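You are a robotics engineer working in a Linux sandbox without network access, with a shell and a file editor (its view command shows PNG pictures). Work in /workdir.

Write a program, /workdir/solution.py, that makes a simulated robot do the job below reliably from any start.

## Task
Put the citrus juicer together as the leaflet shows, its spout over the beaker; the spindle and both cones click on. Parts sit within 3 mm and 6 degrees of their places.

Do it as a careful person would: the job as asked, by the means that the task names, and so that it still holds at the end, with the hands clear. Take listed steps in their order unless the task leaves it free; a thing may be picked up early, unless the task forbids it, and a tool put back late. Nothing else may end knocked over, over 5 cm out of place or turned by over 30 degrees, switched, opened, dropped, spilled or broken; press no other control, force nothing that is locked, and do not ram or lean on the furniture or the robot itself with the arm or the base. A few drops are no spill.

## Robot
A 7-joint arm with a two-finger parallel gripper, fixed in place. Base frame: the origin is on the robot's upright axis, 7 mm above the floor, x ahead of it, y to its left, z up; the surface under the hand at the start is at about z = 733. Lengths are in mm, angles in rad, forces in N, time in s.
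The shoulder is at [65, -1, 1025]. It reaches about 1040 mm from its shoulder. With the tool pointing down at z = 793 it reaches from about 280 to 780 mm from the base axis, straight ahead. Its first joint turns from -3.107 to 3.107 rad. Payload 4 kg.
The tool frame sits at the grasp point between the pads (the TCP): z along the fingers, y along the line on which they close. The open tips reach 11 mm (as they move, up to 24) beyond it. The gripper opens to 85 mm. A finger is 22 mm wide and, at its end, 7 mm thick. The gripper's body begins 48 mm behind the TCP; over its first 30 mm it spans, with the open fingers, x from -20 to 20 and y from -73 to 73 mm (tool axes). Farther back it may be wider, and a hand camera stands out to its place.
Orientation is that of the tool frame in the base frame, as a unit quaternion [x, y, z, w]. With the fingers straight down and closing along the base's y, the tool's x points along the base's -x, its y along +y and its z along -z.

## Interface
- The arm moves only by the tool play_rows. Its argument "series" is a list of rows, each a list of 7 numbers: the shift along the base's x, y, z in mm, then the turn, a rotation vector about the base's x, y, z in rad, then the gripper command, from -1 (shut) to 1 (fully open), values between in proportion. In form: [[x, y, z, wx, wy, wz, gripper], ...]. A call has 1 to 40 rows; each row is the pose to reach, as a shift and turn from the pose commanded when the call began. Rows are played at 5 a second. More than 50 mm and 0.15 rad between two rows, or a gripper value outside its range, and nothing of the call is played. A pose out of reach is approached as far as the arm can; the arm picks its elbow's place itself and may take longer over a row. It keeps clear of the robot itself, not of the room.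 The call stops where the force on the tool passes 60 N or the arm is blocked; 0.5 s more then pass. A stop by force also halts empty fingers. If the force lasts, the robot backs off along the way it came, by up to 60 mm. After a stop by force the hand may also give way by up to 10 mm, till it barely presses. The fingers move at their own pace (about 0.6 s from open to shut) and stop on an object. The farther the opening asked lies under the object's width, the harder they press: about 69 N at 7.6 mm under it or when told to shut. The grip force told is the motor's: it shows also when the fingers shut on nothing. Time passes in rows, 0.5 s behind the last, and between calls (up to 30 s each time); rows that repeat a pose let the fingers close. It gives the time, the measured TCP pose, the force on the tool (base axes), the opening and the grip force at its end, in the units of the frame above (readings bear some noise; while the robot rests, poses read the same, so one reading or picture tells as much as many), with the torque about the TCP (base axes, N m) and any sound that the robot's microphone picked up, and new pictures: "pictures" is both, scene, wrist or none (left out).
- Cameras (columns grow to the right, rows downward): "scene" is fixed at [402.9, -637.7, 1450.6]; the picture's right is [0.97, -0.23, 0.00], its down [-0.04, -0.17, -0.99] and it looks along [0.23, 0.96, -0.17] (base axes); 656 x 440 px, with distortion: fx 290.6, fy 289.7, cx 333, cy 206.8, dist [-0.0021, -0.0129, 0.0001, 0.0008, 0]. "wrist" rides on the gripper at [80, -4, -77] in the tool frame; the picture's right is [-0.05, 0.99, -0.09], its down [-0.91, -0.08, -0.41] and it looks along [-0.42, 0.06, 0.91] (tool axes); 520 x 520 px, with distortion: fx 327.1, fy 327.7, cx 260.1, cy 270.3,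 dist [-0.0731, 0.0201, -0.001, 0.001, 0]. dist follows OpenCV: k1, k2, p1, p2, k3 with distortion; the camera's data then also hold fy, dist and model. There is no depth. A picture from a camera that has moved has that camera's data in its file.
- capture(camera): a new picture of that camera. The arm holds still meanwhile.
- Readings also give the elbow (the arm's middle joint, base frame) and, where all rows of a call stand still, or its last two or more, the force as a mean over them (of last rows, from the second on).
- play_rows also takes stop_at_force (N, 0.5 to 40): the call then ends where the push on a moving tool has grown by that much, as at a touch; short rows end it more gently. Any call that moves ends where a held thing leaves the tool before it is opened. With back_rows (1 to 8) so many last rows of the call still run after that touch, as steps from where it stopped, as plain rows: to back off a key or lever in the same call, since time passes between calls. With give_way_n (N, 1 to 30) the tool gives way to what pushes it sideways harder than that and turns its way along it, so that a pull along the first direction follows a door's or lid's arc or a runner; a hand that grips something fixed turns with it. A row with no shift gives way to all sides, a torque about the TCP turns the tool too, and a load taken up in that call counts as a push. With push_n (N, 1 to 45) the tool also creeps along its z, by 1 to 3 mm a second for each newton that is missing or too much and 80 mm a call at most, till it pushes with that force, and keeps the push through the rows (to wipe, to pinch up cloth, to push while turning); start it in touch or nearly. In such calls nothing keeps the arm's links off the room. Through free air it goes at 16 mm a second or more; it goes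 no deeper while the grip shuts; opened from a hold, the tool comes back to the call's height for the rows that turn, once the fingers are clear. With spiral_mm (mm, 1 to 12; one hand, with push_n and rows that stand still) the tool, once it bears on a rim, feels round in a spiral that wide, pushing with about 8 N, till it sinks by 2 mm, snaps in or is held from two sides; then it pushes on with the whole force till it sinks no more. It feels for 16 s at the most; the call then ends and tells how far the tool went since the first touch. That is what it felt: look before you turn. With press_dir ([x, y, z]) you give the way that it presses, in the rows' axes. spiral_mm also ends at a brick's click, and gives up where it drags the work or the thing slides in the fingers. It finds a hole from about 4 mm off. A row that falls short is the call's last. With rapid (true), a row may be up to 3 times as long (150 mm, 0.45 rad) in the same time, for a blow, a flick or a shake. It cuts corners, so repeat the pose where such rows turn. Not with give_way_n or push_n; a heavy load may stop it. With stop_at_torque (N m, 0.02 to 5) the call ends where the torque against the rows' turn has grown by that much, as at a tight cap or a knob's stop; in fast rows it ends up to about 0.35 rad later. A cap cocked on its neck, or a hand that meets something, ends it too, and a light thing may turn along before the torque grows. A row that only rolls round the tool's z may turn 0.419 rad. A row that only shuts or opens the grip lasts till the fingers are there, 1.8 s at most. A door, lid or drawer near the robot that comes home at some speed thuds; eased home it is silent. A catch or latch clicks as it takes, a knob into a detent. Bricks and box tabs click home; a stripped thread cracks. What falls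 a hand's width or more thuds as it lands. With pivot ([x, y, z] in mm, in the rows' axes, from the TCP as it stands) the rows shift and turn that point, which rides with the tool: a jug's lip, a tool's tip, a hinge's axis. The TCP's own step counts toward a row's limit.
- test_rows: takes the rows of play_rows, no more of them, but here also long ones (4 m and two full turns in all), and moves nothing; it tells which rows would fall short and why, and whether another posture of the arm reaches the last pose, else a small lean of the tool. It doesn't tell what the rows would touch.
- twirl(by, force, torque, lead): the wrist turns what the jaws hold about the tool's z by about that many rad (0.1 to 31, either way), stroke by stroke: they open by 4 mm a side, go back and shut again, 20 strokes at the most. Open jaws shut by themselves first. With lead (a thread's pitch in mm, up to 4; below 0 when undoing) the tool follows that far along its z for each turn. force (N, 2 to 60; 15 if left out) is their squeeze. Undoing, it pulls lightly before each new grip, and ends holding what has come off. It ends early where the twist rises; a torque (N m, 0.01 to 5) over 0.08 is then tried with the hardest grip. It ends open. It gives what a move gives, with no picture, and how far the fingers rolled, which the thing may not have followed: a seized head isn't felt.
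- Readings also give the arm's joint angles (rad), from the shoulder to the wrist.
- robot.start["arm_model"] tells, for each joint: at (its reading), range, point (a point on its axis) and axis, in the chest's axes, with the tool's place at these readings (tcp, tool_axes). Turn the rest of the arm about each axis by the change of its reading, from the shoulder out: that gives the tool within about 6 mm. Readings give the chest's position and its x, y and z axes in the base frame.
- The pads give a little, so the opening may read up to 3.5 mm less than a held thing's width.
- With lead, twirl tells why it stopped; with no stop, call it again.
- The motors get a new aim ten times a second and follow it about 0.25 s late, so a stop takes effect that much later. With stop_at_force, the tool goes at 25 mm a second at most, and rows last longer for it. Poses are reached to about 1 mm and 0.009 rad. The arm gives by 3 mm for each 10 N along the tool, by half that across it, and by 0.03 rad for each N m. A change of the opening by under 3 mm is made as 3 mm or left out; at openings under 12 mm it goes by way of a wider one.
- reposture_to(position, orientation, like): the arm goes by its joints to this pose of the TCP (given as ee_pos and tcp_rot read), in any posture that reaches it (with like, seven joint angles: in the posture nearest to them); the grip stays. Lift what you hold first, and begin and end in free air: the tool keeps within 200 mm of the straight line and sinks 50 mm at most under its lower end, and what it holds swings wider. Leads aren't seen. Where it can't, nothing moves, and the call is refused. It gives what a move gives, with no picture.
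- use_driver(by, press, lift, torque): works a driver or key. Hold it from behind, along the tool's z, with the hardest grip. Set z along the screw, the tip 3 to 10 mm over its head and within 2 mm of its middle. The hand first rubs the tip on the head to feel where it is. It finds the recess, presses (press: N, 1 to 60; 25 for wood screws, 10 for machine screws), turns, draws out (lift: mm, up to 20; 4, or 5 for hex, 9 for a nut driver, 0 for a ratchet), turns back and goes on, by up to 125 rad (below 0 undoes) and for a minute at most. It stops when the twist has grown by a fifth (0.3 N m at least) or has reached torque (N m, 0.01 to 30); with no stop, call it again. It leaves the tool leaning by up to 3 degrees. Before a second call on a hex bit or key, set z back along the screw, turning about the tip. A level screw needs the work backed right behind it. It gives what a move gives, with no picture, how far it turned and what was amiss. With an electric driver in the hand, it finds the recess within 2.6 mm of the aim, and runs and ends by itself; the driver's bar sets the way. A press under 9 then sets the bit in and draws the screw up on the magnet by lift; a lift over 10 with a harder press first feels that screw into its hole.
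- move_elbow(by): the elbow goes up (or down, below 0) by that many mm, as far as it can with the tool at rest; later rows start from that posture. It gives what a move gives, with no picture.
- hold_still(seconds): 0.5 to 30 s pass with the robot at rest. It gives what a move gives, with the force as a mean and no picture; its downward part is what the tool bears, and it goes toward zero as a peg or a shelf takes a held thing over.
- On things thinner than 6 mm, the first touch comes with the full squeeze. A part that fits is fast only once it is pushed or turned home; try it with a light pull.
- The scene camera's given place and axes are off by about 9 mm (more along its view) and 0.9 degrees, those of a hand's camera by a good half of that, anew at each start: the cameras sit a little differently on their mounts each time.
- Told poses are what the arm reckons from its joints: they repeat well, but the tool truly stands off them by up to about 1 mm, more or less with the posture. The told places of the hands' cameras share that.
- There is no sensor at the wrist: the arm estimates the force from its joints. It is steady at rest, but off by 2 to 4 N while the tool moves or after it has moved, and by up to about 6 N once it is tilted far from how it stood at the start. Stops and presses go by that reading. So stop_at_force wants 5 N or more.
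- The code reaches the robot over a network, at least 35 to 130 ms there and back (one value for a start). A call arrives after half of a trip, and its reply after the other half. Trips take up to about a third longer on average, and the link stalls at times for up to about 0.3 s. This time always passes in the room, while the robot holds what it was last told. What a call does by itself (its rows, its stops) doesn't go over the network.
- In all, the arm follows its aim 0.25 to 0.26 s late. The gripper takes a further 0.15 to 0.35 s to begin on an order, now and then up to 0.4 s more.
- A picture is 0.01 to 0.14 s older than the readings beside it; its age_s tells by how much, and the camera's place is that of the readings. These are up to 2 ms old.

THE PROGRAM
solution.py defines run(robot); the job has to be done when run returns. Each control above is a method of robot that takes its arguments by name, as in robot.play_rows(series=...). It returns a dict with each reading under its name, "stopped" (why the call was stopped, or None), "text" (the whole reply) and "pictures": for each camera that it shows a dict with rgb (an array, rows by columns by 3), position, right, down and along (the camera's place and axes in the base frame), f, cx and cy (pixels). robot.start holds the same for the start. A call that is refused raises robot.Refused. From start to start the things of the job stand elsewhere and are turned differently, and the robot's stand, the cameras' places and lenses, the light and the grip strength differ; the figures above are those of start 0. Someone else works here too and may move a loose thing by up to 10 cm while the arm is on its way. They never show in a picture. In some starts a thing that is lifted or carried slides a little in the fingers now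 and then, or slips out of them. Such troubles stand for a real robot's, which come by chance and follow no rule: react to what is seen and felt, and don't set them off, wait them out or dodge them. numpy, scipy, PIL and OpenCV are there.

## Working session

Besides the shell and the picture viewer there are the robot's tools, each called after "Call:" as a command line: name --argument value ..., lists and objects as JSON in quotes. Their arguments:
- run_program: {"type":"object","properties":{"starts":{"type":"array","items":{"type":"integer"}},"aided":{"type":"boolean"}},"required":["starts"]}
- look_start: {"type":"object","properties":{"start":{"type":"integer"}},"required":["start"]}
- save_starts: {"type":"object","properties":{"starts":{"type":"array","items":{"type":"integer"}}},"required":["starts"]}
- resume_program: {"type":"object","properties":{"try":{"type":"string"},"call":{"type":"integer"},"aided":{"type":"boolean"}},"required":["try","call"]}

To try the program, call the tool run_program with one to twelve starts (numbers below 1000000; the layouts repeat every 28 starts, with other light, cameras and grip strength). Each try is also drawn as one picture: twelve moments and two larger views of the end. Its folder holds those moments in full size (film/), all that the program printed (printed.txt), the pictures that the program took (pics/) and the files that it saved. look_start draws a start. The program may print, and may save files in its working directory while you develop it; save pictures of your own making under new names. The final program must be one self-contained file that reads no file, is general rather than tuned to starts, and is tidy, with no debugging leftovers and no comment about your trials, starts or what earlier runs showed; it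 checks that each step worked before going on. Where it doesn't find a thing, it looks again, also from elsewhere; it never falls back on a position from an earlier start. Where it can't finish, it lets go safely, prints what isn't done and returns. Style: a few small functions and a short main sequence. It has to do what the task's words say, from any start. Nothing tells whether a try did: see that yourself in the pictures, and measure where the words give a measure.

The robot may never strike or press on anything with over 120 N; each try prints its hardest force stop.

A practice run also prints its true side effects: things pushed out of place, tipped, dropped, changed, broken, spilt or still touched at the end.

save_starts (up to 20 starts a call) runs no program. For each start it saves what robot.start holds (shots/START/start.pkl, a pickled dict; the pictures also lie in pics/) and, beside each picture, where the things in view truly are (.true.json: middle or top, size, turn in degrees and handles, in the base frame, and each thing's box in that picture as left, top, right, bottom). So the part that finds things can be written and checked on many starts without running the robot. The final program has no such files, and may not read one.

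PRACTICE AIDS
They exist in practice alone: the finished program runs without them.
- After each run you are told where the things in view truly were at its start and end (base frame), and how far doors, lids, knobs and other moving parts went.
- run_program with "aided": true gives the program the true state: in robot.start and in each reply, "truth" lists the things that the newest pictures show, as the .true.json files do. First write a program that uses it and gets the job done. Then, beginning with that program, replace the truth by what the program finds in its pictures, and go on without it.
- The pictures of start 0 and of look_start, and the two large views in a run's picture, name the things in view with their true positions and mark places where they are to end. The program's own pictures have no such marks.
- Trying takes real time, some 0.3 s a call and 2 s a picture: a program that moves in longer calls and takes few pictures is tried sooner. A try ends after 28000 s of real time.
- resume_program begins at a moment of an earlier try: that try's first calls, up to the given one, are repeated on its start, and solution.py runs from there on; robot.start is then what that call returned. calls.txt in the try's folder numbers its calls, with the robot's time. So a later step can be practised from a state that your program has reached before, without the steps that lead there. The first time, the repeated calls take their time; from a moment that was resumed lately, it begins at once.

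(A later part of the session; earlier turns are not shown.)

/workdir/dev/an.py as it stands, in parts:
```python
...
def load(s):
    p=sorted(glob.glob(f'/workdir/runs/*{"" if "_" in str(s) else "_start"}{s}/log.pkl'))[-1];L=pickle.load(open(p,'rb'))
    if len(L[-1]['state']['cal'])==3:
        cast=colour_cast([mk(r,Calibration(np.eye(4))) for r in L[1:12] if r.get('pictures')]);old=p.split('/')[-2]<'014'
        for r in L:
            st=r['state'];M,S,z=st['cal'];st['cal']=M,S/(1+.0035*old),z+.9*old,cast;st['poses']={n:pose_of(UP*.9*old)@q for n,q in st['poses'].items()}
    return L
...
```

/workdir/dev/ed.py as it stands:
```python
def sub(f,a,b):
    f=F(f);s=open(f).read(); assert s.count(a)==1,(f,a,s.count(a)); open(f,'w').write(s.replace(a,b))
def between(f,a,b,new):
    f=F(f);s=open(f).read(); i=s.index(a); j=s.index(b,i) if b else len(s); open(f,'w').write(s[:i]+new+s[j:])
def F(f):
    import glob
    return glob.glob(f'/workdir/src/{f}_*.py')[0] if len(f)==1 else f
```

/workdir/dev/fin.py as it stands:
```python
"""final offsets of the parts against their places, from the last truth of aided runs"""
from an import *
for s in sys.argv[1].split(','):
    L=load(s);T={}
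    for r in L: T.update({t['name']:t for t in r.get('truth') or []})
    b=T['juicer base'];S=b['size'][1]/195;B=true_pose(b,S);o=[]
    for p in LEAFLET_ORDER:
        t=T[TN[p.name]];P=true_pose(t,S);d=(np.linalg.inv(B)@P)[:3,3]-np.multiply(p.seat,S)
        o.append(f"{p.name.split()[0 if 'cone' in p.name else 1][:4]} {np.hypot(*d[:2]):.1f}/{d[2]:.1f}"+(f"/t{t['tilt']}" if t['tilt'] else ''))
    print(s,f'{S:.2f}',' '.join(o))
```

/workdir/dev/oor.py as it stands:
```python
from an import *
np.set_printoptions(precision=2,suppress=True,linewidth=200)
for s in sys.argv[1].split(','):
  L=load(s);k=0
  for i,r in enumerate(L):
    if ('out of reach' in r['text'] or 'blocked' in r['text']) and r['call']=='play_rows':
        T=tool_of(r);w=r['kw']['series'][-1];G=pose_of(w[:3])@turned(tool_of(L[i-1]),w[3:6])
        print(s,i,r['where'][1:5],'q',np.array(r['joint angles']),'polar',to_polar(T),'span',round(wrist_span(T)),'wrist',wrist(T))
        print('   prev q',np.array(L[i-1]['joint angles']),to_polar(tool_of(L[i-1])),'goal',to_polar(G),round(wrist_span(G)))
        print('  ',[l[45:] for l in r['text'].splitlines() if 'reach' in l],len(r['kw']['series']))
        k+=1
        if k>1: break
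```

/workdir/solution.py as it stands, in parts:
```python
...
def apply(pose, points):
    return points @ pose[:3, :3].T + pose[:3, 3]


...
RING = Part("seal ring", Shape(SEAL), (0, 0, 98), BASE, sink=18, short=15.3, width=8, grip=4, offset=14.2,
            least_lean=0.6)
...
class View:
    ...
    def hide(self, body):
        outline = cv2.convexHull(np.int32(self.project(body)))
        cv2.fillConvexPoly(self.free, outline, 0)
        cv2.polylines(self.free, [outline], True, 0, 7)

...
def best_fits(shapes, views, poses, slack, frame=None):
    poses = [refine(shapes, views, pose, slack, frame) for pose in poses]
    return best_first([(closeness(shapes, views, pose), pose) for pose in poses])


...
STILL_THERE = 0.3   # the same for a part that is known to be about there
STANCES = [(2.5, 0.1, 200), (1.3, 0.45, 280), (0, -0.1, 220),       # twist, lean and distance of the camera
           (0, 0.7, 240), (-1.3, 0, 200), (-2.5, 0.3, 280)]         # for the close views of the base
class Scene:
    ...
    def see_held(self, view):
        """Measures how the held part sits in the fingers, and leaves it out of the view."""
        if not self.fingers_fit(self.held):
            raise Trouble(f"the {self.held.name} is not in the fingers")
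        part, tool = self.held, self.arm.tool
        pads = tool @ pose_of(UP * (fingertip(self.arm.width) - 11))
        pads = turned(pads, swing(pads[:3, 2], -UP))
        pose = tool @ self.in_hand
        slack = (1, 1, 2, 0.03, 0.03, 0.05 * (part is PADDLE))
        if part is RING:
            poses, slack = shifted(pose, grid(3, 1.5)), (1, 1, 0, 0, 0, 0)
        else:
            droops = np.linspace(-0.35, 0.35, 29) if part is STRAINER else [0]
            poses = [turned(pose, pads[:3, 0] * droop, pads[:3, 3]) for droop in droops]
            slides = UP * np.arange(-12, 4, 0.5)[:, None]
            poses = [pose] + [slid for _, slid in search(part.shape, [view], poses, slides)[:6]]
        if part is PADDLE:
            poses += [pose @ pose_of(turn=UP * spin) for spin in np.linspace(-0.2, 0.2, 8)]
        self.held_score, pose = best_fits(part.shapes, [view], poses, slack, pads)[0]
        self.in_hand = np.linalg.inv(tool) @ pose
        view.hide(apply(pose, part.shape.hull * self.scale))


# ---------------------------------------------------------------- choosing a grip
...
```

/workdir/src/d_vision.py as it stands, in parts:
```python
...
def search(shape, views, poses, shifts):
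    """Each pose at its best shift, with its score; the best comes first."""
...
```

```bash
cd /workdir/dev; python an.py 204 '^3[2-5]\d .*look$' | cut -c1-220; python an.py 200 '^19[5-9] ' | cut -c1-220
```

```text
# 204
323 ime cone line_up/line_up/look [441.0 -173.5 978.2] [4 -4 3] w43.7/36 held [0.6 1.4 2.4 0.3 24.0 0.0] 0.11 guide [2.0 -0.8 -0.8 0.0 0.0 0.0]
329 ime cone lower_into_seat/look [459.6 -244.5 952.0] [2 -2 3] w43.7/36 held [0.6 1.8 2.1 0.2 23.0 0.0] 0.11 guide [2.0 -0.8 -0.8 0.0 0.0 0.0]
333 ime cone lower_into_seat/look [460.4 -244.3 951.8] [2 -2 3] w43.7/36 held [0.6 0.9 2.8 0.1 23.0 0.0] 0.11 guide [2.0 -0.8 -0.8 0.0 0.0 0.0]
337 ime cone lower_into_seat/look [458.8 -243.6 952.3] [4 -3 4] w43.7/37 held [0.9 1.7 -1.7 0.2 23.0 0.0] 0.09 guide [2.0 -0.8 -0.8 0.0 0.0 0.0]
341 ime cone lower_into_seat/look [460.8 -244.1 951.9] [4 -0 4] w43.7/37 held [1.4 1.6 -13.0 0.2 23.0 0.0] 0.13 guide [2.0 -0.8 -0.8 0.0 0.0 0.0]
345 ime cone lower_into_seat/look [457.6 -244.3 952.6] [3 -3 4] w43.7/37 err [1.1 2.3 -25.5 0.6 23.0 0.0]
348 ime cone check_seated/find_on_juicer/look_round/look_down/look [460.5 -205.1 1025.1] [-1 -2 -0] w85.3/0 err [35.1 22.1 28.5 0.6 109.0 0.0]
349 ime cone check_seated/find_on_juicer/look_round/look_down/look [376.1 -197.6 1024.5] [2 0 0] w85.3/0 err [36.8 18.9 28.5 0.6 109.0 0.0]
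350 ime cone check_seated/find_on_juicer/look_round/look_down/look [418.8 -270.9 1025.3] [0 -0 1] w85.3/0 chk 0.00/0.00 [0.0 0.0 0.0] [40.2 14.5 24.1 0.0 109.0 0.0]
352 ime cone locate_juicer/look_round/look_down/look [468.0 -201.4 1067.9] [-1 -2 0] w85.3/0 err [34.6 22.8 28.5 0.6 109.0 0.0]
353 ime cone locate_juicer/look_round/look_down/look [367.5 -192.6 1067.7] [2 -2 1] w85.3/0 err [36.8 18.9 28.5 0.6 109.0 0.0]
354 ime cone locate_juicer/look_round/look_down/look [418.8 -279.7 1068.0] [1 0 -0] w85.3/0 err [38.5 15.1 28.5 0.6 109.0 0.0]
355 ime cone locate/find_on_juicer/look_round/look_down/look [459.9 -203.6 1024.7] [1 -1 -0] w85.3/0 err [35.0 22.2 28.5 0.6 109.0 0.0]
356 ime cone locate/find_on_juicer/look_round/look_down/look [375.1 -196.3 1025.7] [2 -0 -0] w85.3/0 err [36.8 19.1 28.5 0.6 109.0 0.0]
357 ime cone locate/find_on_juicer/look_round/look_down/look [418.7 -270.4 1024.4] [-0 -2 0] w85.3/0 chk 0.00/0.00 [0.0 0.0 0.0] [39.0 14.1 24.1 0.0 109.0 0.0]
358 ime cone locate/find_nearby/look_round/look_down/look [476.7 -196.1 1006.4] [2 -0 2] w85.3/0 err [34.2 23.3 28.5 0.6 109.0 0.0]
359 ime cone locate/find_nearby/look_round/look_down/look [355.0 -185.3 1006.1] [1 -1 1] w85.3/0 err [36.8 19.1 28.5 0.6 109.0 0.0]
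# 200
195 ime cone pick_up [662.1 -236.8 822.9] [-1 1 0] w56.1/0
196 ime cone pick_up/feel_down [661.9 -236.3 769.8] [-2 1 0] w56.1/0
197 ime cone pick_up/set_fingers [661.8 -236.2 769.9] [-2 1 0] w40.5/95
198 ime cone line_up/look [399.9 -181.8 975.2] [-0 2 -0] w40.1/95 held [0.3 -0.0 -9.7 0.2 1.0 0.0] 0.10 guide [0.6 -0.5 0.8 0.0 0.0 0.0]
199 ime cone line_up [442.5 -208.7 975.5] [-2 2 -1] w40.1/94
```

```bash
cd /workdir/dev; cat > t_e.py <<'EOF'
from ed import *
sub('f','''        self.held_score, pose = best_fits(part.shapes, [view], poses, slack, pads)[0]
        self.in_hand = np.linalg.inv(tool) @ pose
        view.hide(apply(pose, part.shape.hull * self.scale))''','''        score, pose = best_fits(part.shapes, [view], poses, slack, pads)[0]
        self.held_score = score
        if score > IN_FINGERS or part is RING:
            self.in_hand = np.linalg.inv(tool) @ pose
        view.hide(apply(tool @ self.in_hand, part.shape.hull * self.scale))''')
sub('f','STANCES = [','IN_FINGERS = 0.16   # the same for a held part, which the fingers partly hide\nSTANCES = [')
EOF
python t_e.py
sed -i "s#s/self\\\\.held_score, pose =/_, pose =/#/self\\\\.held_score/d#" build.sh; cat build.sh; ./build.sh final; grep -n 'checked\|_score' ../solution.py; python -m pyflakes ../solution.py 2>&1 | head; ./build.sh dev
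```

```text
#!/bin/bash
cd /workdir; cat src/*.py > solution.py
if [ "$1" = final ]; then sed -i '/self\.checked/d;/self\.track_score/d;/self\.held_score/d' solution.py; else cat dev/wrap.py $2 >> solution.py; fi
python -m py_compile solution.py; rm -rf __pycache__; wc -l solution.py
1305 solution.py
886:        other_score, other_pose = match(shapes, views, tilted, grid(9, 1.5, range(3, part.sink + 12, 3)), FULL_SLACK)
889:        if 0.9 * other_score > score:
890:            score, pose = other_score, other_pose
python3.13: No module named pyflakes
1337 solution.py
```

Call:
run_program --starts '[206,209,210,213,214,215,216,217]' --aided true

```text
start 206: the program ran to its end; ended at 1251 s after 290 calls; force stops 0; side effects: none; picture: runs/040_start206/film.png
truly, at the start (base frame, mm): juicer base middle [499.0, -258.0, 788.0], turned -80.0 degrees; drip dish middle [527.0, -129.0, 738.0], turned 143.0 degrees; juice beaker middle [535.0, -396.0, 763.0], turned -18.0 degrees; seal ring middle [318.0, -188.0, 735.0], turned -123.0 degrees; spouted juice bowl middle [730.0, -550.0, 759.0], turned 62.0 degrees; pulp strainer middle [313.0, -5.0, 743.0], turned -69.0 degrees; pulp paddle middle [493.0, -539.0, 737.0], turned -149.0 degrees; dust cover middle [491.0, -11.0, 773.0], turned 59.0 degrees; drive spindle middle [431.0, -421.0, 775.0], turned 27.0 degrees; small lime cone middle [293.0, -585.0, 751.0], turned -74.0 degrees; large orange cone middle [327.0, -449.0, 758.0], turned -87.0 degrees; juicer leaflet middle [745.0, -163.0, 863.0], turned -90.0 degrees
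truly, at the end (base frame, mm): juicer base middle [499.0, -258.0, 788.0], turned -80.0 degrees; drip dish middle [440.0, -270.0, 745.0], turned -106.0 degrees; juice beaker middle [441.0, -270.0, 774.0], turned 23.0 degrees; spouted juice bowl middle [521.0, -254.0, 858.0], turned -79.0 degrees; pulp strainer middle [536.0, -251.0, 878.0], turned 123.0 degrees; pulp paddle middle [536.0, -252.0, 878.0], turned -79.0 degrees; dust cover middle [536.0, -251.0, 927.0], turned 30.0 degrees; large orange cone middle [536.0, -251.0, 914.0], turned -56.0 degrees; spindle block middle [431.0, -421.0, 744.0], turned -92.0 degrees; juicer leaflet middle [745.0, -163.0, 863.0], turned -90.0 degrees
truly, parts that move: pizza box right front ear turns from 90 (shut) to 0 (open) degrees: -0 at the start, -0 to -0 on the way, -0 at the end; pizza box right side turns from 90 (shut) to 0 (open) degrees: 0 at the start, 0 to 0 on the way, 0 at the end; pizza box back wall turns from 90 (shut) to 0 (open) degrees: -0 at the start, -0 to -0 on the way, -0 at the end; pizza box left back ear turns from 90 (shut) to 0 (open) degrees: 0 at the start, 0 to 0 on the way, 0 at the end; pizza box lid turns from 90 (shut) to 0 (open) degrees: 0 at the start, 0 to 0 on the way, 0 at the end; pizza box left lid wing turns from 90 (shut) to 0 (open) degrees: 0 at the start, 0 to 0 on the way, 0 at the end; pizza box inner wall turns from 90 (shut) to 0 (open) degrees: 0 at the start, 0 to 0 on the way, 0 at the end; pizza box wall top turns from 90 (shut) to 0 (open) degrees: -0 at the start, -0 to -0 on the way, -0 at the end
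Fitting the seal ring: the seal ring is not where it was
Fitting the pulp paddle: the pulp paddle is not in its seat
Fitting the dust cover: the pulp strainer is not where it was
Fitting the dust cover: the pulp strainer is not where it was
The juicer is put together.
calls 291 real 2578 cpu 772

start 209: the program ran to its end; ended at 971 s after 263 calls; force stops 0; side effects: none; picture: runs/040_start209/film.png
truly, at the start (base frame, mm): juicer base middle [604.0, 296.0, 796.0], turned -154.0 degrees; drip dish middle [291.0, 321.0, 747.0], turned -57.0 degrees; juice beaker middle [525.0, 7.0, 771.0], turned 128.0 degrees; seal ring middle [392.0, 314.0, 744.0], turned 137.0 degrees; spouted juice bowl middle [733.0, 119.0, 767.0], turned -163.0 degrees; pulp strainer middle [208.0, 463.0, 752.0], turned 103.0 degrees; pulp paddle middle [521.0, 135.0, 746.0], turned 122.0 degrees; dust cover middle [406.0, 562.0, 781.0], turned -60.0 degrees; drive spindle middle [401.0, 183.0, 783.0], turned 133.0 degrees; small lime cone middle [436.0, 432.0, 760.0], turned -153.0 degrees; large orange cone middle [525.0, 484.0, 766.0], turned -119.0 degrees; spindle block middle [401.0, 183.0, 753.0], turned -64.0 degrees; feeding flower middle [635.0, -122.0, 756.0], turned 108.0 degrees; hanging eye nut middle [780.0, -24.0, 759.0], turned 103.0 degrees; juicer leaflet middle [738.0, 474.0, 872.0], turned -59.0 degrees
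truly, at the end (base frame, mm): juicer base middle [604.0, 296.0, 796.0], turned -154.0 degrees; drip dish middle [579.0, 349.0, 754.0], turned -72.0 degrees; juice beaker middle [579.0, 350.0, 782.0], turned -126.0 degrees; spouted juice bowl middle [614.0, 277.0, 863.0], turned -155.0 degrees; pulp strainer middle [621.0, 264.0, 882.0], turned 51.0 degrees; pulp paddle middle [620.0, 264.0, 882.0], turned -154.0 degrees; dust cover middle [621.0, 265.0, 930.0], turned -94.0 degrees; large orange cone middle [620.0, 263.0, 917.0], turned -113.0 degrees; juicer leaflet middle [738.0, 474.0, 872.0], turned -59.0 degrees; spindle block middle [401.0, 183.0, 753.0], turned -64.0 degrees; hanging eye nut middle [780.0, -24.0, 759.0], turned 103.0 degrees
truly, parts that move: pizza box left front ear turns from 90 (shut) to 0 (open) degrees: -0 at the start, -0 to -0 on the way, -0 at the end; pizza box inner wall turns from 90 (shut) to 0 (open) degrees: 0 at the start, 0 to 0 on the way, 0 at the end; pizza box wall top turns from 90 (shut) to 0 (open) degrees: -0 at the start, -0 to -0 on the way, -0 at the end; pizza box front wall turns from 90 (shut) to 0 (open) degrees: -0 at the start, -0 to -0 on the way, -0 at the end; pizza box left side turns from 90 (shut) to 0 (open) degrees: 0 at the start, 0 to 0 on the way, 0 at the end; pizza box right front ear turns from 90 (shut) to 0 (open) degrees: -0 at the start, -0 to -0 on the way, -0 at the end
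The juicer is put together.
calls 264 real 2119 cpu 447

start 210: the program ran to its end; ended at 987 s after 262 calls; force stops 0; side effects: none; picture: runs/040_start210/film.png
truly, at the start (base frame, mm): juicer base middle [629.0, 182.0, 804.0], turned -52.0 degrees; drip dish middle [406.0, 123.0, 750.0], turned 106.0 degrees; juice beaker middle [539.0, -91.0, 777.0], turned 122.0 degrees; seal ring middle [807.0, 201.0, 747.0], turned -4.0 degrees; spouted juice bowl middle [600.0, 403.0, 773.0], turned 168.0 degrees; pulp strainer middle [394.0, 271.0, 755.0], turned -153.0 degrees; pulp paddle middle [710.0, 73.0, 749.0], turned 117.0 degrees; dust cover middle [814.0, -131.0, 787.0], turned -53.0 degrees; drive spindle middle [606.0, -184.0, 790.0], turned 42.0 degrees; small lime cone middle [757.0, 137.0, 764.0], turned 56.0 degrees; large orange cone middle [662.0, 37.0, 771.0], turned 163.0 degrees; spindle block middle [606.0, -184.0, 756.0], turned -74.0 degrees
truly, at the end (base frame, mm): juicer base middle [629.0, 182.0, 804.0], turned -52.0 degrees; drip dish middle [578.0, 143.0, 758.0], turned 65.0 degrees; juice beaker middle [580.0, 143.0, 789.0], turned 160.0 degrees; spouted juice bowl middle [648.0, 196.0, 877.0], turned -52.0 degrees; pulp strainer middle [662.0, 206.0, 899.0], turned -176.0 degrees; pulp paddle middle [661.0, 207.0, 899.0], turned -51.0 degrees; dust cover middle [662.0, 207.0, 951.0], turned -25.0 degrees; large orange cone middle [661.0, 206.0, 937.0], turned -179.0 degrees; juicer leaflet middle [917.0, 295.0, 874.0], turned -59.0 degrees
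truly, parts that move: pizza box left side turns from 90 (shut) to 0 (open) degrees: 0 at the start, 0 to 0 on the way, 0 at the end; pizza box left back ear turns from 90 (shut) to 0 (open) degrees: 0 at the start, 0 to 0 on the way, 0 at the end; pizza box left front ear turns from 90 (shut) to 0 (open) degrees: -0 at the start, -0 to -0 on the way, -0 at the end; pizza box back wall turns from 90 (shut) to 0 (open) degrees: -0 at the start, -0 to -0 on the way, -0 at the end; pizza box wall top turns from 90 (shut) to 0 (open) degrees: -0 at the start, -0 to -0 on the way, -0 at the end; pizza box inner wall turns from 90 (shut) to 0 (open) degrees: 0 at the start, 0 to 0 on the way, 0 at the end; pizza box front wall turns from 90 (shut) to 0 (open) degrees: -0 at the start, -0 to -0 on the way, -0 at the end; pizza box right front ear turns from 90 (shut) to 0 (open) degrees: -0 at the start, -0 to -0 on the way, -0 at the end
The juicer is put together.
calls 263 real 2074 cpu 452

start 213: the program ran to its end; ended at 967 s after 258 calls; force stops 0; side effects: none; picture: runs/040_start213/film.png
truly, at the start (base frame, mm): juicer base middle [472.0, 373.0, 810.0], turned 140.0 degrees; drip dish middle [604.0, 141.0, 758.0], turned -129.0 degrees; juice beaker middle [607.0, 381.0, 784.0], turned -138.0 degrees; seal ring middle [315.0, 280.0, 755.0], turned 36.0 degrees; spouted juice bowl middle [345.0, 597.0, 780.0], turned 91.0 degrees; pulp strainer middle [188.0, 389.0, 763.0], turned -1.0 degrees; pulp paddle middle [727.0, 179.0, 757.0], turned -146.0 degrees; dust cover middle [818.0, 329.0, 794.0], turned 69.0 degrees; drive spindle middle [599.0, 243.0, 796.0], turned -64.0 degrees; small lime cone middle [579.0, 496.0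, 771.0], turned 91.0 degrees; large orange cone middle [687.0, 44.0, 779.0], turned 56.0 degrees
truly, at the end (base frame, mm): juicer base middle [471.0, 374.0, 810.0], turned 141.0 degrees; drip dish middle [510.0, 423.0, 765.0], turned -8.0 degrees; juice beaker middle [511.0, 423.0, 795.0], turned -137.0 degrees; spouted juice bowl middle [455.0, 357.0, 881.0], turned 142.0 degrees; pulp strainer middle [445.0, 346.0, 901.0], turned -31.0 degrees; pulp paddle middle [446.0, 345.0, 901.0], turned -40.0 degrees; dust cover middle [446.0, 346.0, 952.0], turned 85.0 degrees; large orange cone middle [446.0, 344.0, 938.0], turned 95.0 degrees; spindle block middle [599.0, 242.0, 764.0], turned -27.0 degrees
truly, parts that move: pizza box inner wall turns from 90 (shut) to 0 (open) degrees: 0 at the start, 0 to 0 on the way, 0 at the end; pizza box wall top turns from 90 (shut) to 0 (open) degrees: -0 at the start, -0 to -0 on the way, -0 at the end; pizza box front wall turns from 90 (shut) to 0 (open) degrees: -0 at the start, -0 to -0 on the way, -0 at the end; pizza box right front ear turns from 90 (shut) to 0 (open) degrees: -0 at the start, -0 to -0 on the way, -0 at the end; pizza box left front ear turns from 90 (shut) to 0 (open) degrees: -0 at the start, -0 to -0 on the way, -0 at the end
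The juicer is put together.
calls 259 real 2097 cpu 461

start 214: the program ran to its end; ended at 1056 s after 274 calls; force stops 0; side effects: none; picture: runs/040_start214/film.png
truly, at the start (base frame, mm): juicer base middle [246.0, 563.0, 807.0], turned 153.0 degrees; drip dish middle [156.0, 321.0, 753.0], turned 121.0 degrees; juice beaker middle [424.0, 348.0, 780.0], turned 67.0 degrees; seal ring middle [254.0, 298.0, 749.0], turned 1.0 degrees; spouted juice bowl middle [592.0, 604.0, 775.0], turned 42.0 degrees; pulp strainer middle [-84.0, 372.0, 758.0], turned 169.0 degrees; pulp paddle middle [560.0, 340.0, 752.0], turned -86.0 degrees; dust cover middle [-10.0, 570.0, 791.0], turned -114.0 degrees; drive spindle middle [579.0, 463.0, 793.0], turned 41.0 degrees; small lime cone middle [217.0, 383.0, 767.0], turned -119.0 degrees; large orange cone middle [424.0, 441.0, 774.0], turned -133.0 degrees
truly, at the end (base frame, mm): juicer base middle [246.0, 563.0, 807.0], turned 153.0 degrees; drip dish middle [275.0, 621.0, 760.0], turned 104.0 degrees; juice beaker middle [276.0, 621.0, 791.0], turned 100.0 degrees; spouted juice bowl middle [236.0, 542.0, 881.0], turned 153.0 degrees; pulp strainer middle [228.0, 528.0, 903.0], turned 102.0 degrees; pulp paddle middle [228.0, 527.0, 903.0], turned -26.0 degrees; dust cover middle [228.0, 528.0, 956.0], turned -140.0 degrees; large orange cone middle [228.0, 527.0, 942.0], turned -110.0 degrees; juicer leaflet middle [247.0, 820.0, 877.0], turned 2.0 degrees
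truly, parts that move: pizza box inner wall turns from 90 (shut) to 0 (open) degrees: 0 at the start, 0 to 0 on the way, 0 at the end; pizza box wall top turns from 90 (shut) to 0 (open) degrees: -0 at the start, -0 to -0 on the way, -0 at the end; pizza box left front ear turns from 90 (shut) to 0 (open) degrees: -0 at the start, -0 to -0 on the way, -0 at the end; pizza box front wall turns from 90 (shut) to 0 (open) degrees: -0 at the start, -0 to -0 on the way, -0 at the end; pizza box right front ear turns from 90 (shut) to 0 (open) degrees: -0 at the start, -0 to -0 on the way, -0 at the end
Fitting the seal ring: a pose is out of reach
The juicer is put together.
calls 275 real 2112 cpu 434

start 215: the program ran to its end; ended at 1104 s after 280 calls; force stops 1, the hardest at 60 N; side effects: none; picture: runs/040_start215/film.png
truly, at the start (base frame, mm): juicer base middle [669.0, 158.0, 794.0], turned -99.0 degrees; drip dish middle [551.0, 335.0, 746.0], turned 165.0 degrees; juice beaker middle [498.0, -110.0, 770.0], turned -149.0 degrees; seal ring middle [483.0, 184.0, 743.0], turned 147.0 degrees; spouted juice bowl middle [712.0, -176.0, 766.0], turned -109.0 degrees; pulp strainer middle [656.0, 524.0, 750.0], turned 50.0 degrees; pulp paddle middle [461.0, 20.0, 745.0], turned 17.0 degrees; dust cover middle [731.0, 305.0, 780.0], turned -100.0 degrees; drive spindle middle [676.0, 15.0, 782.0], turned -46.0 degrees; small lime cone middle [829.0, 101.0, 758.0], turned 63.0 degrees; large orange cone middle [458.0, 102.0, 765.0], turned -143.0 degrees; spindle block middle [676.0, 15.0, 751.0], turned -90.0 degrees
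truly, at the end (base frame, mm): juicer base middle [669.0, 158.0, 794.0], turned -99.0 degrees; drip dish middle [612.0, 166.0, 752.0], turned 166.0 degrees; juice beaker middle [611.0, 167.0, 781.0], turned -138.0 degrees; spouted juice bowl middle [691.0, 153.0, 862.0], turned -97.0 degrees; pulp strainer middle [705.0, 152.0, 881.0], turned 10.0 degrees; pulp paddle middle [706.0, 152.0, 881.0], turned -100.0 degrees; dust cover middle [705.0, 153.0, 929.0], turned -110.0 degrees; large orange cone middle [706.0, 152.0, 916.0], turned -83.0 degrees; spindle block middle [676.0, 15.0, 751.0], turned -90.0 degrees; juicer leaflet middle [971.0, 57.0, 870.0], turned -97.0 degrees
truly, parts that move: pizza box inner wall turns from 90 (shut) to 0 (open) degrees: 0 at the start, 0 to 0 on the way, 0 at the end; pizza box wall top turns from 90 (shut) to 0 (open) degrees: -0 at the start, -0 to -0 on the way, -0 at the end; pizza box left front ear turns from 90 (shut) to 0 (open) degrees: -0 at the start, -0 to -0 on the way, -0 at the end; pizza box front wall turns from 90 (shut) to 0 (open) degrees: -0 at the start, -0 to -0 on the way, -0 at the end; pizza box right front ear turns from 90 (shut) to 0 (open) degrees: -0 at the start, -0 to -0 on the way, -0 at the end
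Fitting the seal ring: stopped in row 2: the force on the tool passed its limit at 60 N (the readings are from after the stop); the commanded pose is now the measured one
Fitting the juice bowl: stopped in row 8: the held thing left the tool; the commanded pose is now the measured one
The juicer is put together.
calls 281 real 2368 cpu 591

start 216: the program ran to its end; ended at 919 s after 237 calls; force stops 0; side effects: none; picture: runs/040_start216/film.png
truly, at the start (base frame, mm): juicer base middle [230.0, 552.0, 793.0], turned -158.0 degrees; drip dish middle [420.0, 359.0, 746.0], turned 47.0 degrees; juice beaker middle [594.0, 414.0, 769.0], turned 109.0 degrees; seal ring middle [278.0, 369.0, 743.0], turned -8.0 degrees; spouted juice bowl middle [-8.0, 583.0, 765.0], turned -114.0 degrees; pulp strainer middle [77.0, 428.0, 750.0], turned 23.0 degrees; pulp paddle middle [369.0, 718.0, 745.0], turned -129.0 degrees; dust cover middle [534.0, 713.0, 779.0], turned -60.0 degrees; drive spindle middle [488.0, 516.0, 780.0], turned 71.0 degrees; small lime cone middle [468.0, 443.0, 758.0], turned -80.0 degrees; large orange cone middle [372.0, 563.0, 764.0], turned 164.0 degrees
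truly, at the end (base frame, mm): juicer base middle [230.0, 552.0, 793.0], turned -158.0 degrees; drip dish middle [209.0, 604.0, 752.0], turned 117.0 degrees; juice beaker middle [208.0, 604.0, 779.0], turned 177.0 degrees; spouted juice bowl middle [239.0, 532.0, 858.0], turned -158.0 degrees; pulp strainer middle [243.0, 519.0, 876.0], turned -4.0 degrees; pulp paddle middle [244.0, 520.0, 876.0], turned -158.0 degrees; dust cover middle [242.0, 519.0, 923.0], turned -47.0 degrees; large orange cone middle [244.0, 519.0, 910.0], turned 168.0 degrees; spindle block middle [488.0, 516.0, 751.0], turned -10.0 degrees
truly, parts that move: pizza box inner wall turns from 90 (shut) to 0 (open) degrees: 0 at the start, 0 to 0 on the way, 0 at the end; pizza box right front ear turns from 90 (shut) to 0 (open) degrees: -0 at the start, -0 to -0 on the way, -0 at the end; pizza box wall top turns from 90 (shut) to 0 (open) degrees: -0 at the start, -0 to -0 on the way, -0 at the end; pizza box front wall turns from 90 (shut) to 0 (open) degrees: -0 at the start, -0 to -0 on the way, -0 at the end; pizza box left front ear turns from 90 (shut) to 0 (open) degrees: -0 at the start, -0 to -0 on the way, -0 at the end; pizza box right side turns from 90 (shut) to 0 (open) degrees: 0 at the start, 0 to 0 on the way, 0 at the end; pizza box left side turns from 90 (shut) to 0 (open) degrees: 0 at the start, 0 to 0 on the way, 0 at the end
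The juicer is put together.
calls 238 real 2030 cpu 447

start 217: the program ran to its end; ended at 1195 s after 318 calls; force stops 0; side effects: none; picture: runs/040_start217/film.png
truly, at the start (base frame, mm): juicer base middle [399.0, 497.0, 793.0], turned 26.0 degrees; drip dish middle [634.0, 285.0, 746.0], turned -54.0 degrees; juice beaker middle [534.0, 460.0, 770.0], turned 145.0 degrees; seal ring middle [310.0, 269.0, 744.0], turned 108.0 degrees; spouted juice bowl middle [776.0, 474.0, 766.0], turned 120.0 degrees; pulp strainer middle [143.0, 339.0, 751.0], turned 153.0 degrees; pulp paddle middle [461.0, 303.0, 745.0], turned -94.0 degrees; dust cover middle [188.0, 568.0, 779.0], turned 103.0 degrees; drive spindle middle [574.0, 356.0, 781.0], turned 177.0 degrees; small lime cone middle [544.0, 254.0, 759.0], turned -128.0 degrees; large orange cone middle [716.0, 266.0, 765.0], turned -109.0 degrees; spindle block middle [574.0, 356.0, 752.0], turned -44.0 degrees
truly, at the end (base frame, mm): juicer base middle [399.0, 497.0, 793.0], turned 26.0 degrees; drip dish middle [425.0, 446.0, 753.0], turned 52.0 degrees; juice beaker middle [424.0, 445.0, 780.0], turned 52.0 degrees; spouted juice bowl middle [389.0, 516.0, 859.0], turned 25.0 degrees; pulp strainer middle [383.0, 529.0, 877.0], turned 130.0 degrees; pulp paddle middle [384.0, 529.0, 877.0], turned -155.0 degrees; dust cover middle [383.0, 528.0, 924.0], turned 79.0 degrees; large orange cone middle [384.0, 528.0, 911.0], turned -73.0 degrees; juicer leaflet middle [537.0, 743.0, 871.0], turned -4.0 degrees; spindle block middle [573.0, 356.0, 752.0], turned -44.0 degrees
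truly, parts that move: pizza box right front ear turns from 90 (shut) to 0 (open) degrees: -0 at the start, -0 to -0 on the way, -0 at the end; pizza box inner wall turns from 90 (shut) to 0 (open) degrees: 0 at the start, 0 to 0 on the way, 0 at the end; pizza box wall top turns from 90 (shut) to 0 (open) degrees: -0 at the start, -0 to -0 on the way, -0 at the end; pizza box front wall turns from 90 (shut) to 0 (open) degrees: -0 at the start, -0 to -0 on the way, -0 at the end; pizza box left front ear turns from 90 (shut) to 0 (open) degrees: -0 at the start, -0 to -0 on the way, -0 at the end; pizza box left side turns from 90 (shut) to 0 (open) degrees: 0 at the start, 0 to 0 on the way, 0 at the end
Fitting the pulp strainer: stopped in row 6: the held thing left the tool; the commanded pose is now the measured one
Fitting the pulp strainer: stopped in row 6: the held thing left the tool; the commanded pose is now the measured one
The juicer is put together.
calls 319 real 2453 cpu 600
```

```bash
cd /workdir/dev; python fin.py 206,209,210,213,214,215,216,217; python sm.py 206,209,210,213,214,215,216,217; python oor.py 214; python an.py 215 'ring' | cut -c1-230 | head -40
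```

```text
206 1.01 dish 1.7/0.5 beak 2.4/0.4 ring 1.2/0.5 spin 0.5/0.5 bowl 0.5/0.5 stra 0.5/1.3 padd 0.6/0.3 lime 0.5/0.2 oran 0.5/0.2 cove 0.5/0.2
209 0.97 dish 0.8/0.7 beak 1.5/0.8 ring 1.1/0.0 spin 0.3/1.0 bowl 0.5/0.0 stra 1.3/1.1 padd 0.7/0.3 lime 0.3/-0.2 oran 0.3/0.8 cove 2.0/0.7
210 1.07 dish 0.9/1.0 beak 2.3/0.7 ring 1.8/-0.0 spin 0.8/1.0 bowl 0.8/-0.0 stra 1.5/1.5 padd 0.4/-0.1 lime 0.8/-0.1 oran 0.8/-0.1 cove 1.4/0.0
213 1.03 dish 0.6/0.3 beak 0.9/0.2 ring 2.0/-0.0 spin 0.7/-0.0 bowl 1.5/-0.0 stra 2.6/0.9 padd 1.2/-0.3 lime 0.7/-0.8 oran 0.7/-0.8 cove 2.1/-0.7
214 1.08 dish 0.8/-0.0 beak 0.4/0.6 ring 1.0/-0.0 spin 0.4/-0.0 bowl 1.3/-0.0 stra 1.2/1.1 padd 0.4/-0.5 lime 0.4/-0.7 oran 0.4/0.3 cove 1.2/0.4
215 0.97 dish 1.7/0.7 beak 0.3/0.8 ring 0.3/-0.5 spin 1.0/0.5 bowl 1.1/-0.5 stra 0.3/0.4 padd 1.0/-0.4 lime 1.0/-0.0 oran 1.0/-0.0 cove 0.7/-0.1
216 0.94 dish 0.7/0.9 beak 1.0/0.1 ring 0.9/0.0 spin 0.9/0.0 bowl 1.2/0.0 stra 0.4/1.2 padd 1.0/0.6 lime 0.9/0.5 oran 0.9/0.5 cove 1.2/0.4
217 0.94 dish 1.0/-0.1 beak 0.7/0.1 ring 0.5/-0.5 spin 1.0/-0.5 bowl 0.5/-0.5 stra 0.5/0.5 padd 0.5/-0.1 lime 1.0/-0.3 oran 1.0/-0.3 cove 0.9/-0.4
206 dish:0 beaker:0 ring:-1 spindl:0 bowl:-1 strain:-1 paddle:0 lime:0 orange:0 cover:-2 | thud [] q3 1.344
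209 dish:0 beaker:0 ring:-1 spindl:0 bowl:0 strain:0 paddle:1 lime:2 orange:0 cover:0 | thud [] q3 0.74
210 dish:0 beaker:0 ring:-1 spindl:2 bowl:-1 strain:0 paddle:-1 lime:0 orange:0 cover:0 | thud [] q3 1.131
213 dish:0 beaker:0 ring:-1 spindl:0 bowl:0 strain:0 paddle:0 lime:0 orange:0 cover:0 | thud [] q3 1.117
214 dish:0 beaker:0 ring:-2 spindl:0 bowl:0 strain:0 paddle:0 lime:0 orange:0 cover:0 | thud [] q3 1.25
215 dish:0 beaker:0 ring:-1 spindl:0 bowl:-1 strain:0 paddle:0 lime:0 orange:0 cover:0 | thud [(126, 'e bowl')] q3 1.063
216 dish:0 beaker:0 ring:-1 spindl:0 bowl:0 strain:0 paddle:0 lime:0 orange:0 cover:0 | thud [] q3 0.833
217 dish:0 beaker:0 ring:-1 spindl:2 bowl:0 strain:-2 paddle:0 lime:2 orange:0 cover:0 | thud [(148, 'rainer'), (165, 'rainer')] q3 0.888
214 69 ['go', 'look', 'line_up', 'fit'] q [ 1.45  0.23  0.02  2.17  0.51  0.39 -0.94] polar [429.4    1.3  924.4   -0.38   0.36  -0.25   0.  ] span 356 wrist [ 101.21  304.73 1204.59]
   prev q [ 0.75  0.77  0.38  2.16 -1.21  0.93  2.9 ] [367.34   0.97 774.4    1.3    0.46   0.38  -0.  ] goal [491.88   1.33 924.26  -0.77   0.32  -0.51   0.  ] 416
   ["n: row 21 (row 21: the arm would meet the robot's body; short by 13.0 mm and 0.087 rad)"] 31
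# 215
57 eal ring locate/find_nearby/look_round/look_down/look [455.2 228.1 966.0] [-0 -0 -3] w85.1/0 err [-0.5 1.5 -0.0 0.0 0.0 0.0]
58 eal ring locate/find_nearby/look_round/look_down/look [377.7 131.9 965.9] [1 1 -2] w85.1/0 err [-0.3 1.5 -0.0 0.0 0.0 0.0]
59 eal ring locate/find_nearby/look_round/look_down/look [499.9 122.7 965.5] [1 1 -2] w85.1/0 err [0.0 0.8 -0.0 0.0 0.0 0.0]
60 eal ring pick_up/approach [467.5 180.1 912.9] [-0 2 -1] w21.6/0
61 eal ring pick_up/approach/go_gently [468.1 180.3 789.3] [0 -1 -0] w21.6/0
62 eal ring pick_up/look [468.1 180.4 789.5] [0 -1 -0] w21.6/0 err [0.9 0.3 -0.0 0.0 0.0 0.0]
63 eal ring pick_up [467.3 179.8 788.3] [0 -1 -0] w21.6/0
64 eal ring pick_up/feel_down [467.5 180.2 767.7] [-0 0 -0] w21.6/0
65 eal ring pick_up/set_fingers [467.2 180.3 770.3] [0 0 -1] w5.3/41 stops so far: 1, the hardest at 60 N stopped in row 2: the force on the tool passed its limit at 60 N (the readings are from after the stop); the commanded pose 
66 eal ring free_hand/let_go/set_fingers [467.1 180.4 770.3] [-0 -0 -1] w20.7/0 stops so far: 1, the hardest at 60 N
67 eal ring free_hand/let_go/withdraw [467.2 180.3 908.6] [-0 -0 -1] w20.7/0 stops so far: 1, the hardest at 60 N
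68 eal ring locate_juicer/look_round/look_down/look [680.9 191.5 1021.2] [1 2 -2] w85.1/0 err [2.0 4.7 -0.0 0.0 0.0 0.0] stops so far: 1, the hardest at 60 N
69 eal ring locate_juicer/look_round/look_down/look [605.1 123.7 1021.4] [1 1 -2] w85.1/0 err [2.3 4.6 -0.0 0.0 0.0 0.0] stops so far: 1, the hardest at 60 N
70 eal ring locate_juicer/look_round/look_down/look [703.9 96.9 1020.5] [1 -0 -1] w85.1/0 err [2.7 4.4 -0.0 0.0 0.0 0.0] stops so far: 1, the hardest at 60 N
71 eal ring locate/find_nearby/look_round/look_down/look [454.1 228.5 965.8] [1 0 -2] w85.1/0 err [0.9 5.0 -0.0 0.0 0.0 0.0] stops so far: 1, the hardest at 60 N
72 eal ring locate/find_nearby/look_round/look_down/look [378.1 132.4 965.6] [1 2 -3] w85.1/0 err [1.5 4.9 -0.0 0.0 0.0 0.0] stops so far: 1, the hardest at 60 N
73 eal ring locate/find_nearby/look_round/look_down/look [499.5 123.2 965.5] [1 1 -2] w85.1/0 chk 0.78/0.78 [0.0 0.0 0.0] [0.5 0.7 -0.1 1.3 0.0 0.0] stops so far: 1, the hardest at 60 N
74 eal ring pick_up/approach [465.5 184.0 913.9] [-0 0 -2] w21.6/0 stops so far: 1, the hardest at 60 N
75 eal ring pick_up/approach/go_gently [465.3 183.1 788.9] [1 0 -1] w21.6/0 stops so far: 1, the hardest at 60 N
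76 eal ring pick_up/look [465.3 183.2 789.0] [1 0 -1] w21.6/0 err [1.2 -0.4 -0.0 0.0 0.0 0.0] stops so far: 1, the hardest at 60 N
77 eal ring pick_up [465.3 183.1 789.0] [0 -0 -1] w21.6/0 stops so far: 1, the hardest at 60 N
78 eal ring pick_up/feel_down [465.7 183.6 768.0] [-0 -0 -1] w21.6/0 stops so far: 1, the hardest at 60 N
79 eal ring pick_up/set_fingers [465.6 183.2 768.4] [-0 -1 0] w5.3/41 stops so far: 1, the hardest at 60 N
80 eal ring line_up/look [663.7 96.7 905.6] [1 0 -3] w5.3/42 held [0.2 -0.5 0.1 0.1 0.0 0.0] 0.48 guide [0.2 0.8 0.6 0.0 0.0 -0.4] stops so far: 1, the hardest at 60 N
81 eal ring line_up [710.8 137.7 905.4] [1 1 -4] w5.3/41 stops so far: 1, the hardest at 60 N
82 eal ring line_up [710.8 136.9 887.6] [1 2 -3] w5.3/41 stops so far: 1, the hardest at 60 N
83 eal ring line_up/look [710.8 136.9 887.6] [1 1 -3] w5.3/42 held [0.8 0.2 0.1 0.1 0.0 0.0] 0.58 guide [0.4 0.7 0.6 0.0 0.0 -0.4] stops so far: 1, the hardest at 60 N
84 eal ring lower_into_seat [710.8 136.1 890.5] [2 1 -3] w5.3/42 stops so far: 1, the hardest at 60 N
85 eal ring lower_into_seat/feel_down [711.4 137.3 877.1] [2 1 -3] w5.3/41 stops so far: 1, the hardest at 60 N stopped in row 15: touch
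86 eal ring lower_into_seat/look [710.6 136.3 877.2] [2 1 -4] w5.3/41 err [0.7 1.2 -0.3 0.4 0.0 0.0] stops so far: 1, the hardest at 60 N
87 eal ring let_go/set_fingers [710.6 136.4 877.2] [2 1 -4] w20.7/0 stops so far: 1, the hardest at 60 N
88 eal ring let_go/withdraw [710.7 136.6 914.1] [2 1 -3] w20.7/0 stops so far: 1, the hardest at 60 N
89 eal ring let_go/withdraw/straighten [710.8 136.7 914.5] [2 1 -3] w20.7/0 out of reach, approached as far as the arm can: row 1 stops so far: 1, the hardest at 60 N
90 eal ring check_seated/find_on_juicer/look_round/look_down/look [678.6 183.2 960.7] [2 1 -2] w85.1/0 err [0.9 1.6 13.7 0.4 0.0 0.0] stops so far: 1, the hardest at 60 N
91 eal ring check_seated/find_on_juicer/look_round/look_down/look [614.2 126.3 961.1] [0 2 -2] w85.1/0 err [1.0 1.7 13.7 0.4 0.0 0.0] stops so far: 1, the hardest at 60 N
92 eal ring check_seated/find_on_juicer/look_round/look_down/look [696.6 102.6 961.0] [1 1 -1] w85.1/0 chk 0.61/0.62 [-0.5 -0.1 -0.8] [0.3 0.3 -0.3 0.2 0.0 0.0] stops so far: 1, the hardest at 60 N
```

```bash
cd /workdir/dev; python sm.py 206 'strain|paddle|cover|lime|orange'; python an.py 206 '(paddle|cover).*(line_up.*look|lower|let_go)' | cut -c1-200
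```

```text
# 206
strain -1 @135 p0.62 h0.00 k0.00 h0.22 k0.52 gap3.8 c0.64/0.64 xy1.3 z0.9 t0.4
paddle 0 @156 p0.40 h0.28 k0.44 gap0.2 c0.50/0.50 xy1.2 z-2.6 t0.1 c0.49/0.49 xy1.7 z-1.9 t0.1 @180 p0.34 h0.50 k0.50 gap-1.4 c0.52/0.53 xy1.0 z-1.2 t0.2
lime 0 @200 p0.44 h0.44 k0.40 gap-0.8 c0.75/0.76 xy0.7 z-0.2 t0.1
orange 0 @223 p0.50 h0.48 k0.39 gap1.6 c0.68/0.72 xy0.2 z-1.0 t0.2
cover -2 @242 p0.44 h0.38 k0.28 c0.58/0.59 xy0.0 z0.0 t0.3 @259 p0.42 h0.40 k0.29 c0.58/0.59 xy0.0 z0.0 t0.3 @276 p0.43 h0.38 k0.31 gap0.1 c0.52/0.53 xy1.1 z0.5 t0.9
# 206
160 p paddle line_up/look [503.3 -213.2 961.0] [-0 -1 0] w25.2/43 held [-0.2 0.8 -1.4 0.5 0.0 0.0] 0.28 guide [0.7 0.1 -0.3 0.0 0.0 0.0]
163 p paddle lower_into_seat [537.2 -251.3 946.4] [1 0 -0] w25.2/43
164 p paddle lower_into_seat/feel_down [536.8 -251.6 934.5] [0 1 2] w25.2/43 stopped in row 12: touch
165 p paddle lower_into_seat/feel_down [536.5 -251.0 897.4] [0 1 1] w24.5/42 stopped in row 31: touch
166 p paddle let_go/set_fingers [537.7 -251.7 897.3] [1 1 0] w40.2/0
167 p paddle let_go/withdraw [537.8 -251.3 975.0] [0 1 1] w40.2/0
171 p paddle free_hand/let_go/withdraw [492.3 -278.0 1002.3] [0 0 -1] w85.0/0
184 p paddle line_up/look [545.6 -199.9 962.6] [0 -1 2] w24.5/43 held [-1.6 0.6 -1.7 1.2 1.0 0.0] 0.50 guide [0.4 0.0 -0.3 0.0 0.0 0.0]
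187 p paddle lower_into_seat [537.1 -248.1 947.3] [1 0 -1] w24.5/42
188 p paddle lower_into_seat/feel_down [537.2 -248.0 896.7] [-0 2 1] w24.5/43 stopped in row 37: touch
189 p paddle let_go/set_fingers [537.2 -248.0 896.7] [-0 1 1] w40.2/0
190 p paddle let_go/withdraw [537.3 -248.7 974.0] [0 1 1] w40.2/0
191 p paddle let_go/withdraw/straighten [537.3 -248.7 974.2] [-0 1 0] w40.2/0 out of reach, approached as far as the arm can: row 1
246 st cover line_up/look [453.2 -204.4 1062.7] [1 1 -1] w24.8/43 held [-0.6 0.1 -0.2 0.2 0.0 0.0] 0.38 guide [0.0 -0.2 -1.2 0.0 0.0 0.0]
249 st cover free_hand/let_go/set_fingers [490.4 -10.9 824.8] [0 2 1] w41.3/0
250 st cover free_hand/let_go/withdraw [490.7 -11.0 1007.3] [0 0 -0] w41.3/0
263 st cover line_up/look [453.2 -204.1 1063.2] [1 1 -0] w24.8/42 held [-0.6 -0.4 -0.8 0.2 0.0 0.0] 0.40 guide [-0.1 -0.2 -1.2 0.0 0.0 0.0]
266 st cover free_hand/let_go/set_fingers [491.2 -11.2 825.4] [1 0 1] w41.3/0
267 st cover free_hand/let_go/withdraw [490.4 -11.1 1006.8] [2 1 -0] w41.3/0
280 st cover line_up/look [452.6 -203.1 1062.8] [1 0 0] w24.8/42 held [-0.5 -0.7 -0.5 0.3 0.0 0.0] 0.38 guide [-0.2 -0.2 -1.2 0.0 0.0 0.0]
283 st cover lower_into_seat [535.7 -250.8 993.2] [1 1 -0] w24.8/43
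284 st cover lower_into_seat/feel_down [535.8 -250.2 978.5] [1 0 1] w24.8/43 stopped in row 15: touch
285 st cover let_go/set_fingers [535.8 -250.2 978.5] [1 0 1] w41.3/0
286 st cover let_go/withdraw [535.3 -250.3 1034.1] [1 0 1] w41.3/0
```

```bash
cd /workdir/dev; cat > t_e.py <<'EOF'
from an import *
from collections import defaultdict
K=defaultdict(list);P=defaultdict(list);FS=[]
for p in sorted(glob.glob('/workdir/runs/0[234]*/log.pkl')):
    n=p.split('/')[-2]
    try: L=load(n)
    except Exception as e: continue
    for i,r in enumerate(L):
        st=r['state'];tag=n[1:3]+'_'+n[9:]+'@'+str(i)
        if 'passed its limit' in r['text']: FS.append((tag,r['part'][-6:],r['where'][1:3],re.search('limit at (\d+)',r['text'])[1]))
        if st.get('track_score') and n>'030':
            (K if 'line_up' in r['where'] else P)[r['part']].append((round(float(st['track_score']),2),tag))
for x in FS: print(*x)
for D in K,P:
  for k,v in D.items(): print(k,len(v),np.median([a for a,_ in v]),*[f'{a}:{b}' for a,b in sorted(v)[:5]])
  print()
EOF
python t_e.py 2>&1 | grep -v Warn; python an.py 206 '^(246|160|168) ' 3 -520
```

```text
  if 'passed its limit' in r['text']: FS.append((tag,r['part'][-6:],r['where'][1:3],re.search('limit at (\d+)',r['text'])[1]))
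31_184@121 pindle ['go', 'pick_up'] 76
31_184@145 pindle ['go', 'pick_up'] 81
40_215@65 l ring ['set_fingers', 'pick_up'] 60
drip dish 55 0.55 0.42:30_173@26 0.42:38_200@30 0.43:31_185@39 0.45:40_206@29 0.45:40_213@26
juice beaker 51 0.74 0.5:40_213@45 0.62:33_190@59 0.63:30_173@43 0.64:38_190@48 0.64:40_206@48
seal ring 102 0.6 0.43:40_214@91 0.44:39_208@71 0.48:38_200@89 0.48:40_206@80 0.49:31_185@76
drive spindle 48 0.62 0.56:31_185@96 0.57:30_173@79 0.57:32_193@107 0.57:39_208@90 0.57:40_206@99
juice bowl 52 0.535 0.36:33_192@115 0.38:31_185@114 0.43:40_214@140 0.45:30_173@105 0.45:38_200@129
pulp strainer 43 0.52 0.42:30_173@133 0.45:39_204@261 0.47:30_172@134 0.47:30_180@127 0.47:38_200@160
pulp paddle 45 0.55 0.44:30_173@150 0.44:40_206@160 0.45:31_185@165 0.45:40_217@203 0.46:39_208@164
lime cone 40 0.55 0.4:40_206@204 0.42:30_173@167 0.44:31_185@182 0.47:40_209@177 0.47:40_214@198
orange cone 38 0.475 0.32:31_185@205 0.36:30_173@192 0.37:40_214@231 0.39:40_206@227 0.4:38_200@222
dust cover 40 0.49 0.28:40_206@246 0.29:40_206@263 0.31:40_206@280 0.39:33_199@229 0.4:39_208@268

drip dish 65 0.64 0.3:31_174@48 0.31:31_174@35 0.47:40_217@24 0.48:31_185@35 0.5:31_185@22
juice beaker 67 0.66 0.32:39_204@95 0.4:39_204@81 0.53:33_199@43 0.54:40_210@48 0.54:40_217@43
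seal ring 55 0.71 0.6:40_210@67 0.61:40_217@62 0.63:30_172@59 0.65:39_206@62 0.66:40_206@73
drive spindle 56 0.72 0.4:31_184@144 0.51:31_184@120 0.56:31_178@113 0.59:31_178@103 0.66:31_187@89
juice bowl 56 0.59 0.46:30_178@127 0.46:30_178@145 0.47:30_178@181 0.47:30_178@194 0.48:30_178@163
pulp strainer 50 0.655 0.09:38_200@145 0.14:33_192@296 0.5:39_204@239 0.54:40_214@156 0.55:38_202@134
pulp paddle 47 0.54 0.34:40_206@180 0.4:40_206@156 0.43:31_178@332 0.43:38_190@194 0.46:31_178@319
lime cone 60 0.5 0.24:39_201@230 0.25:39_201@262 0.25:39_204@383 0.26:39_204@373 0.27:39_204@363
orange cone 43 0.53 0.42:31_188@242 0.43:38_205@205 0.44:40_217@260 0.48:31_188@222 0.48:33_199@198
dust cover 53 0.56 0.38:40_213@248 0.39:33_178@285 0.4:33_178@273 0.42:40_206@259 0.43:33_178@261
```

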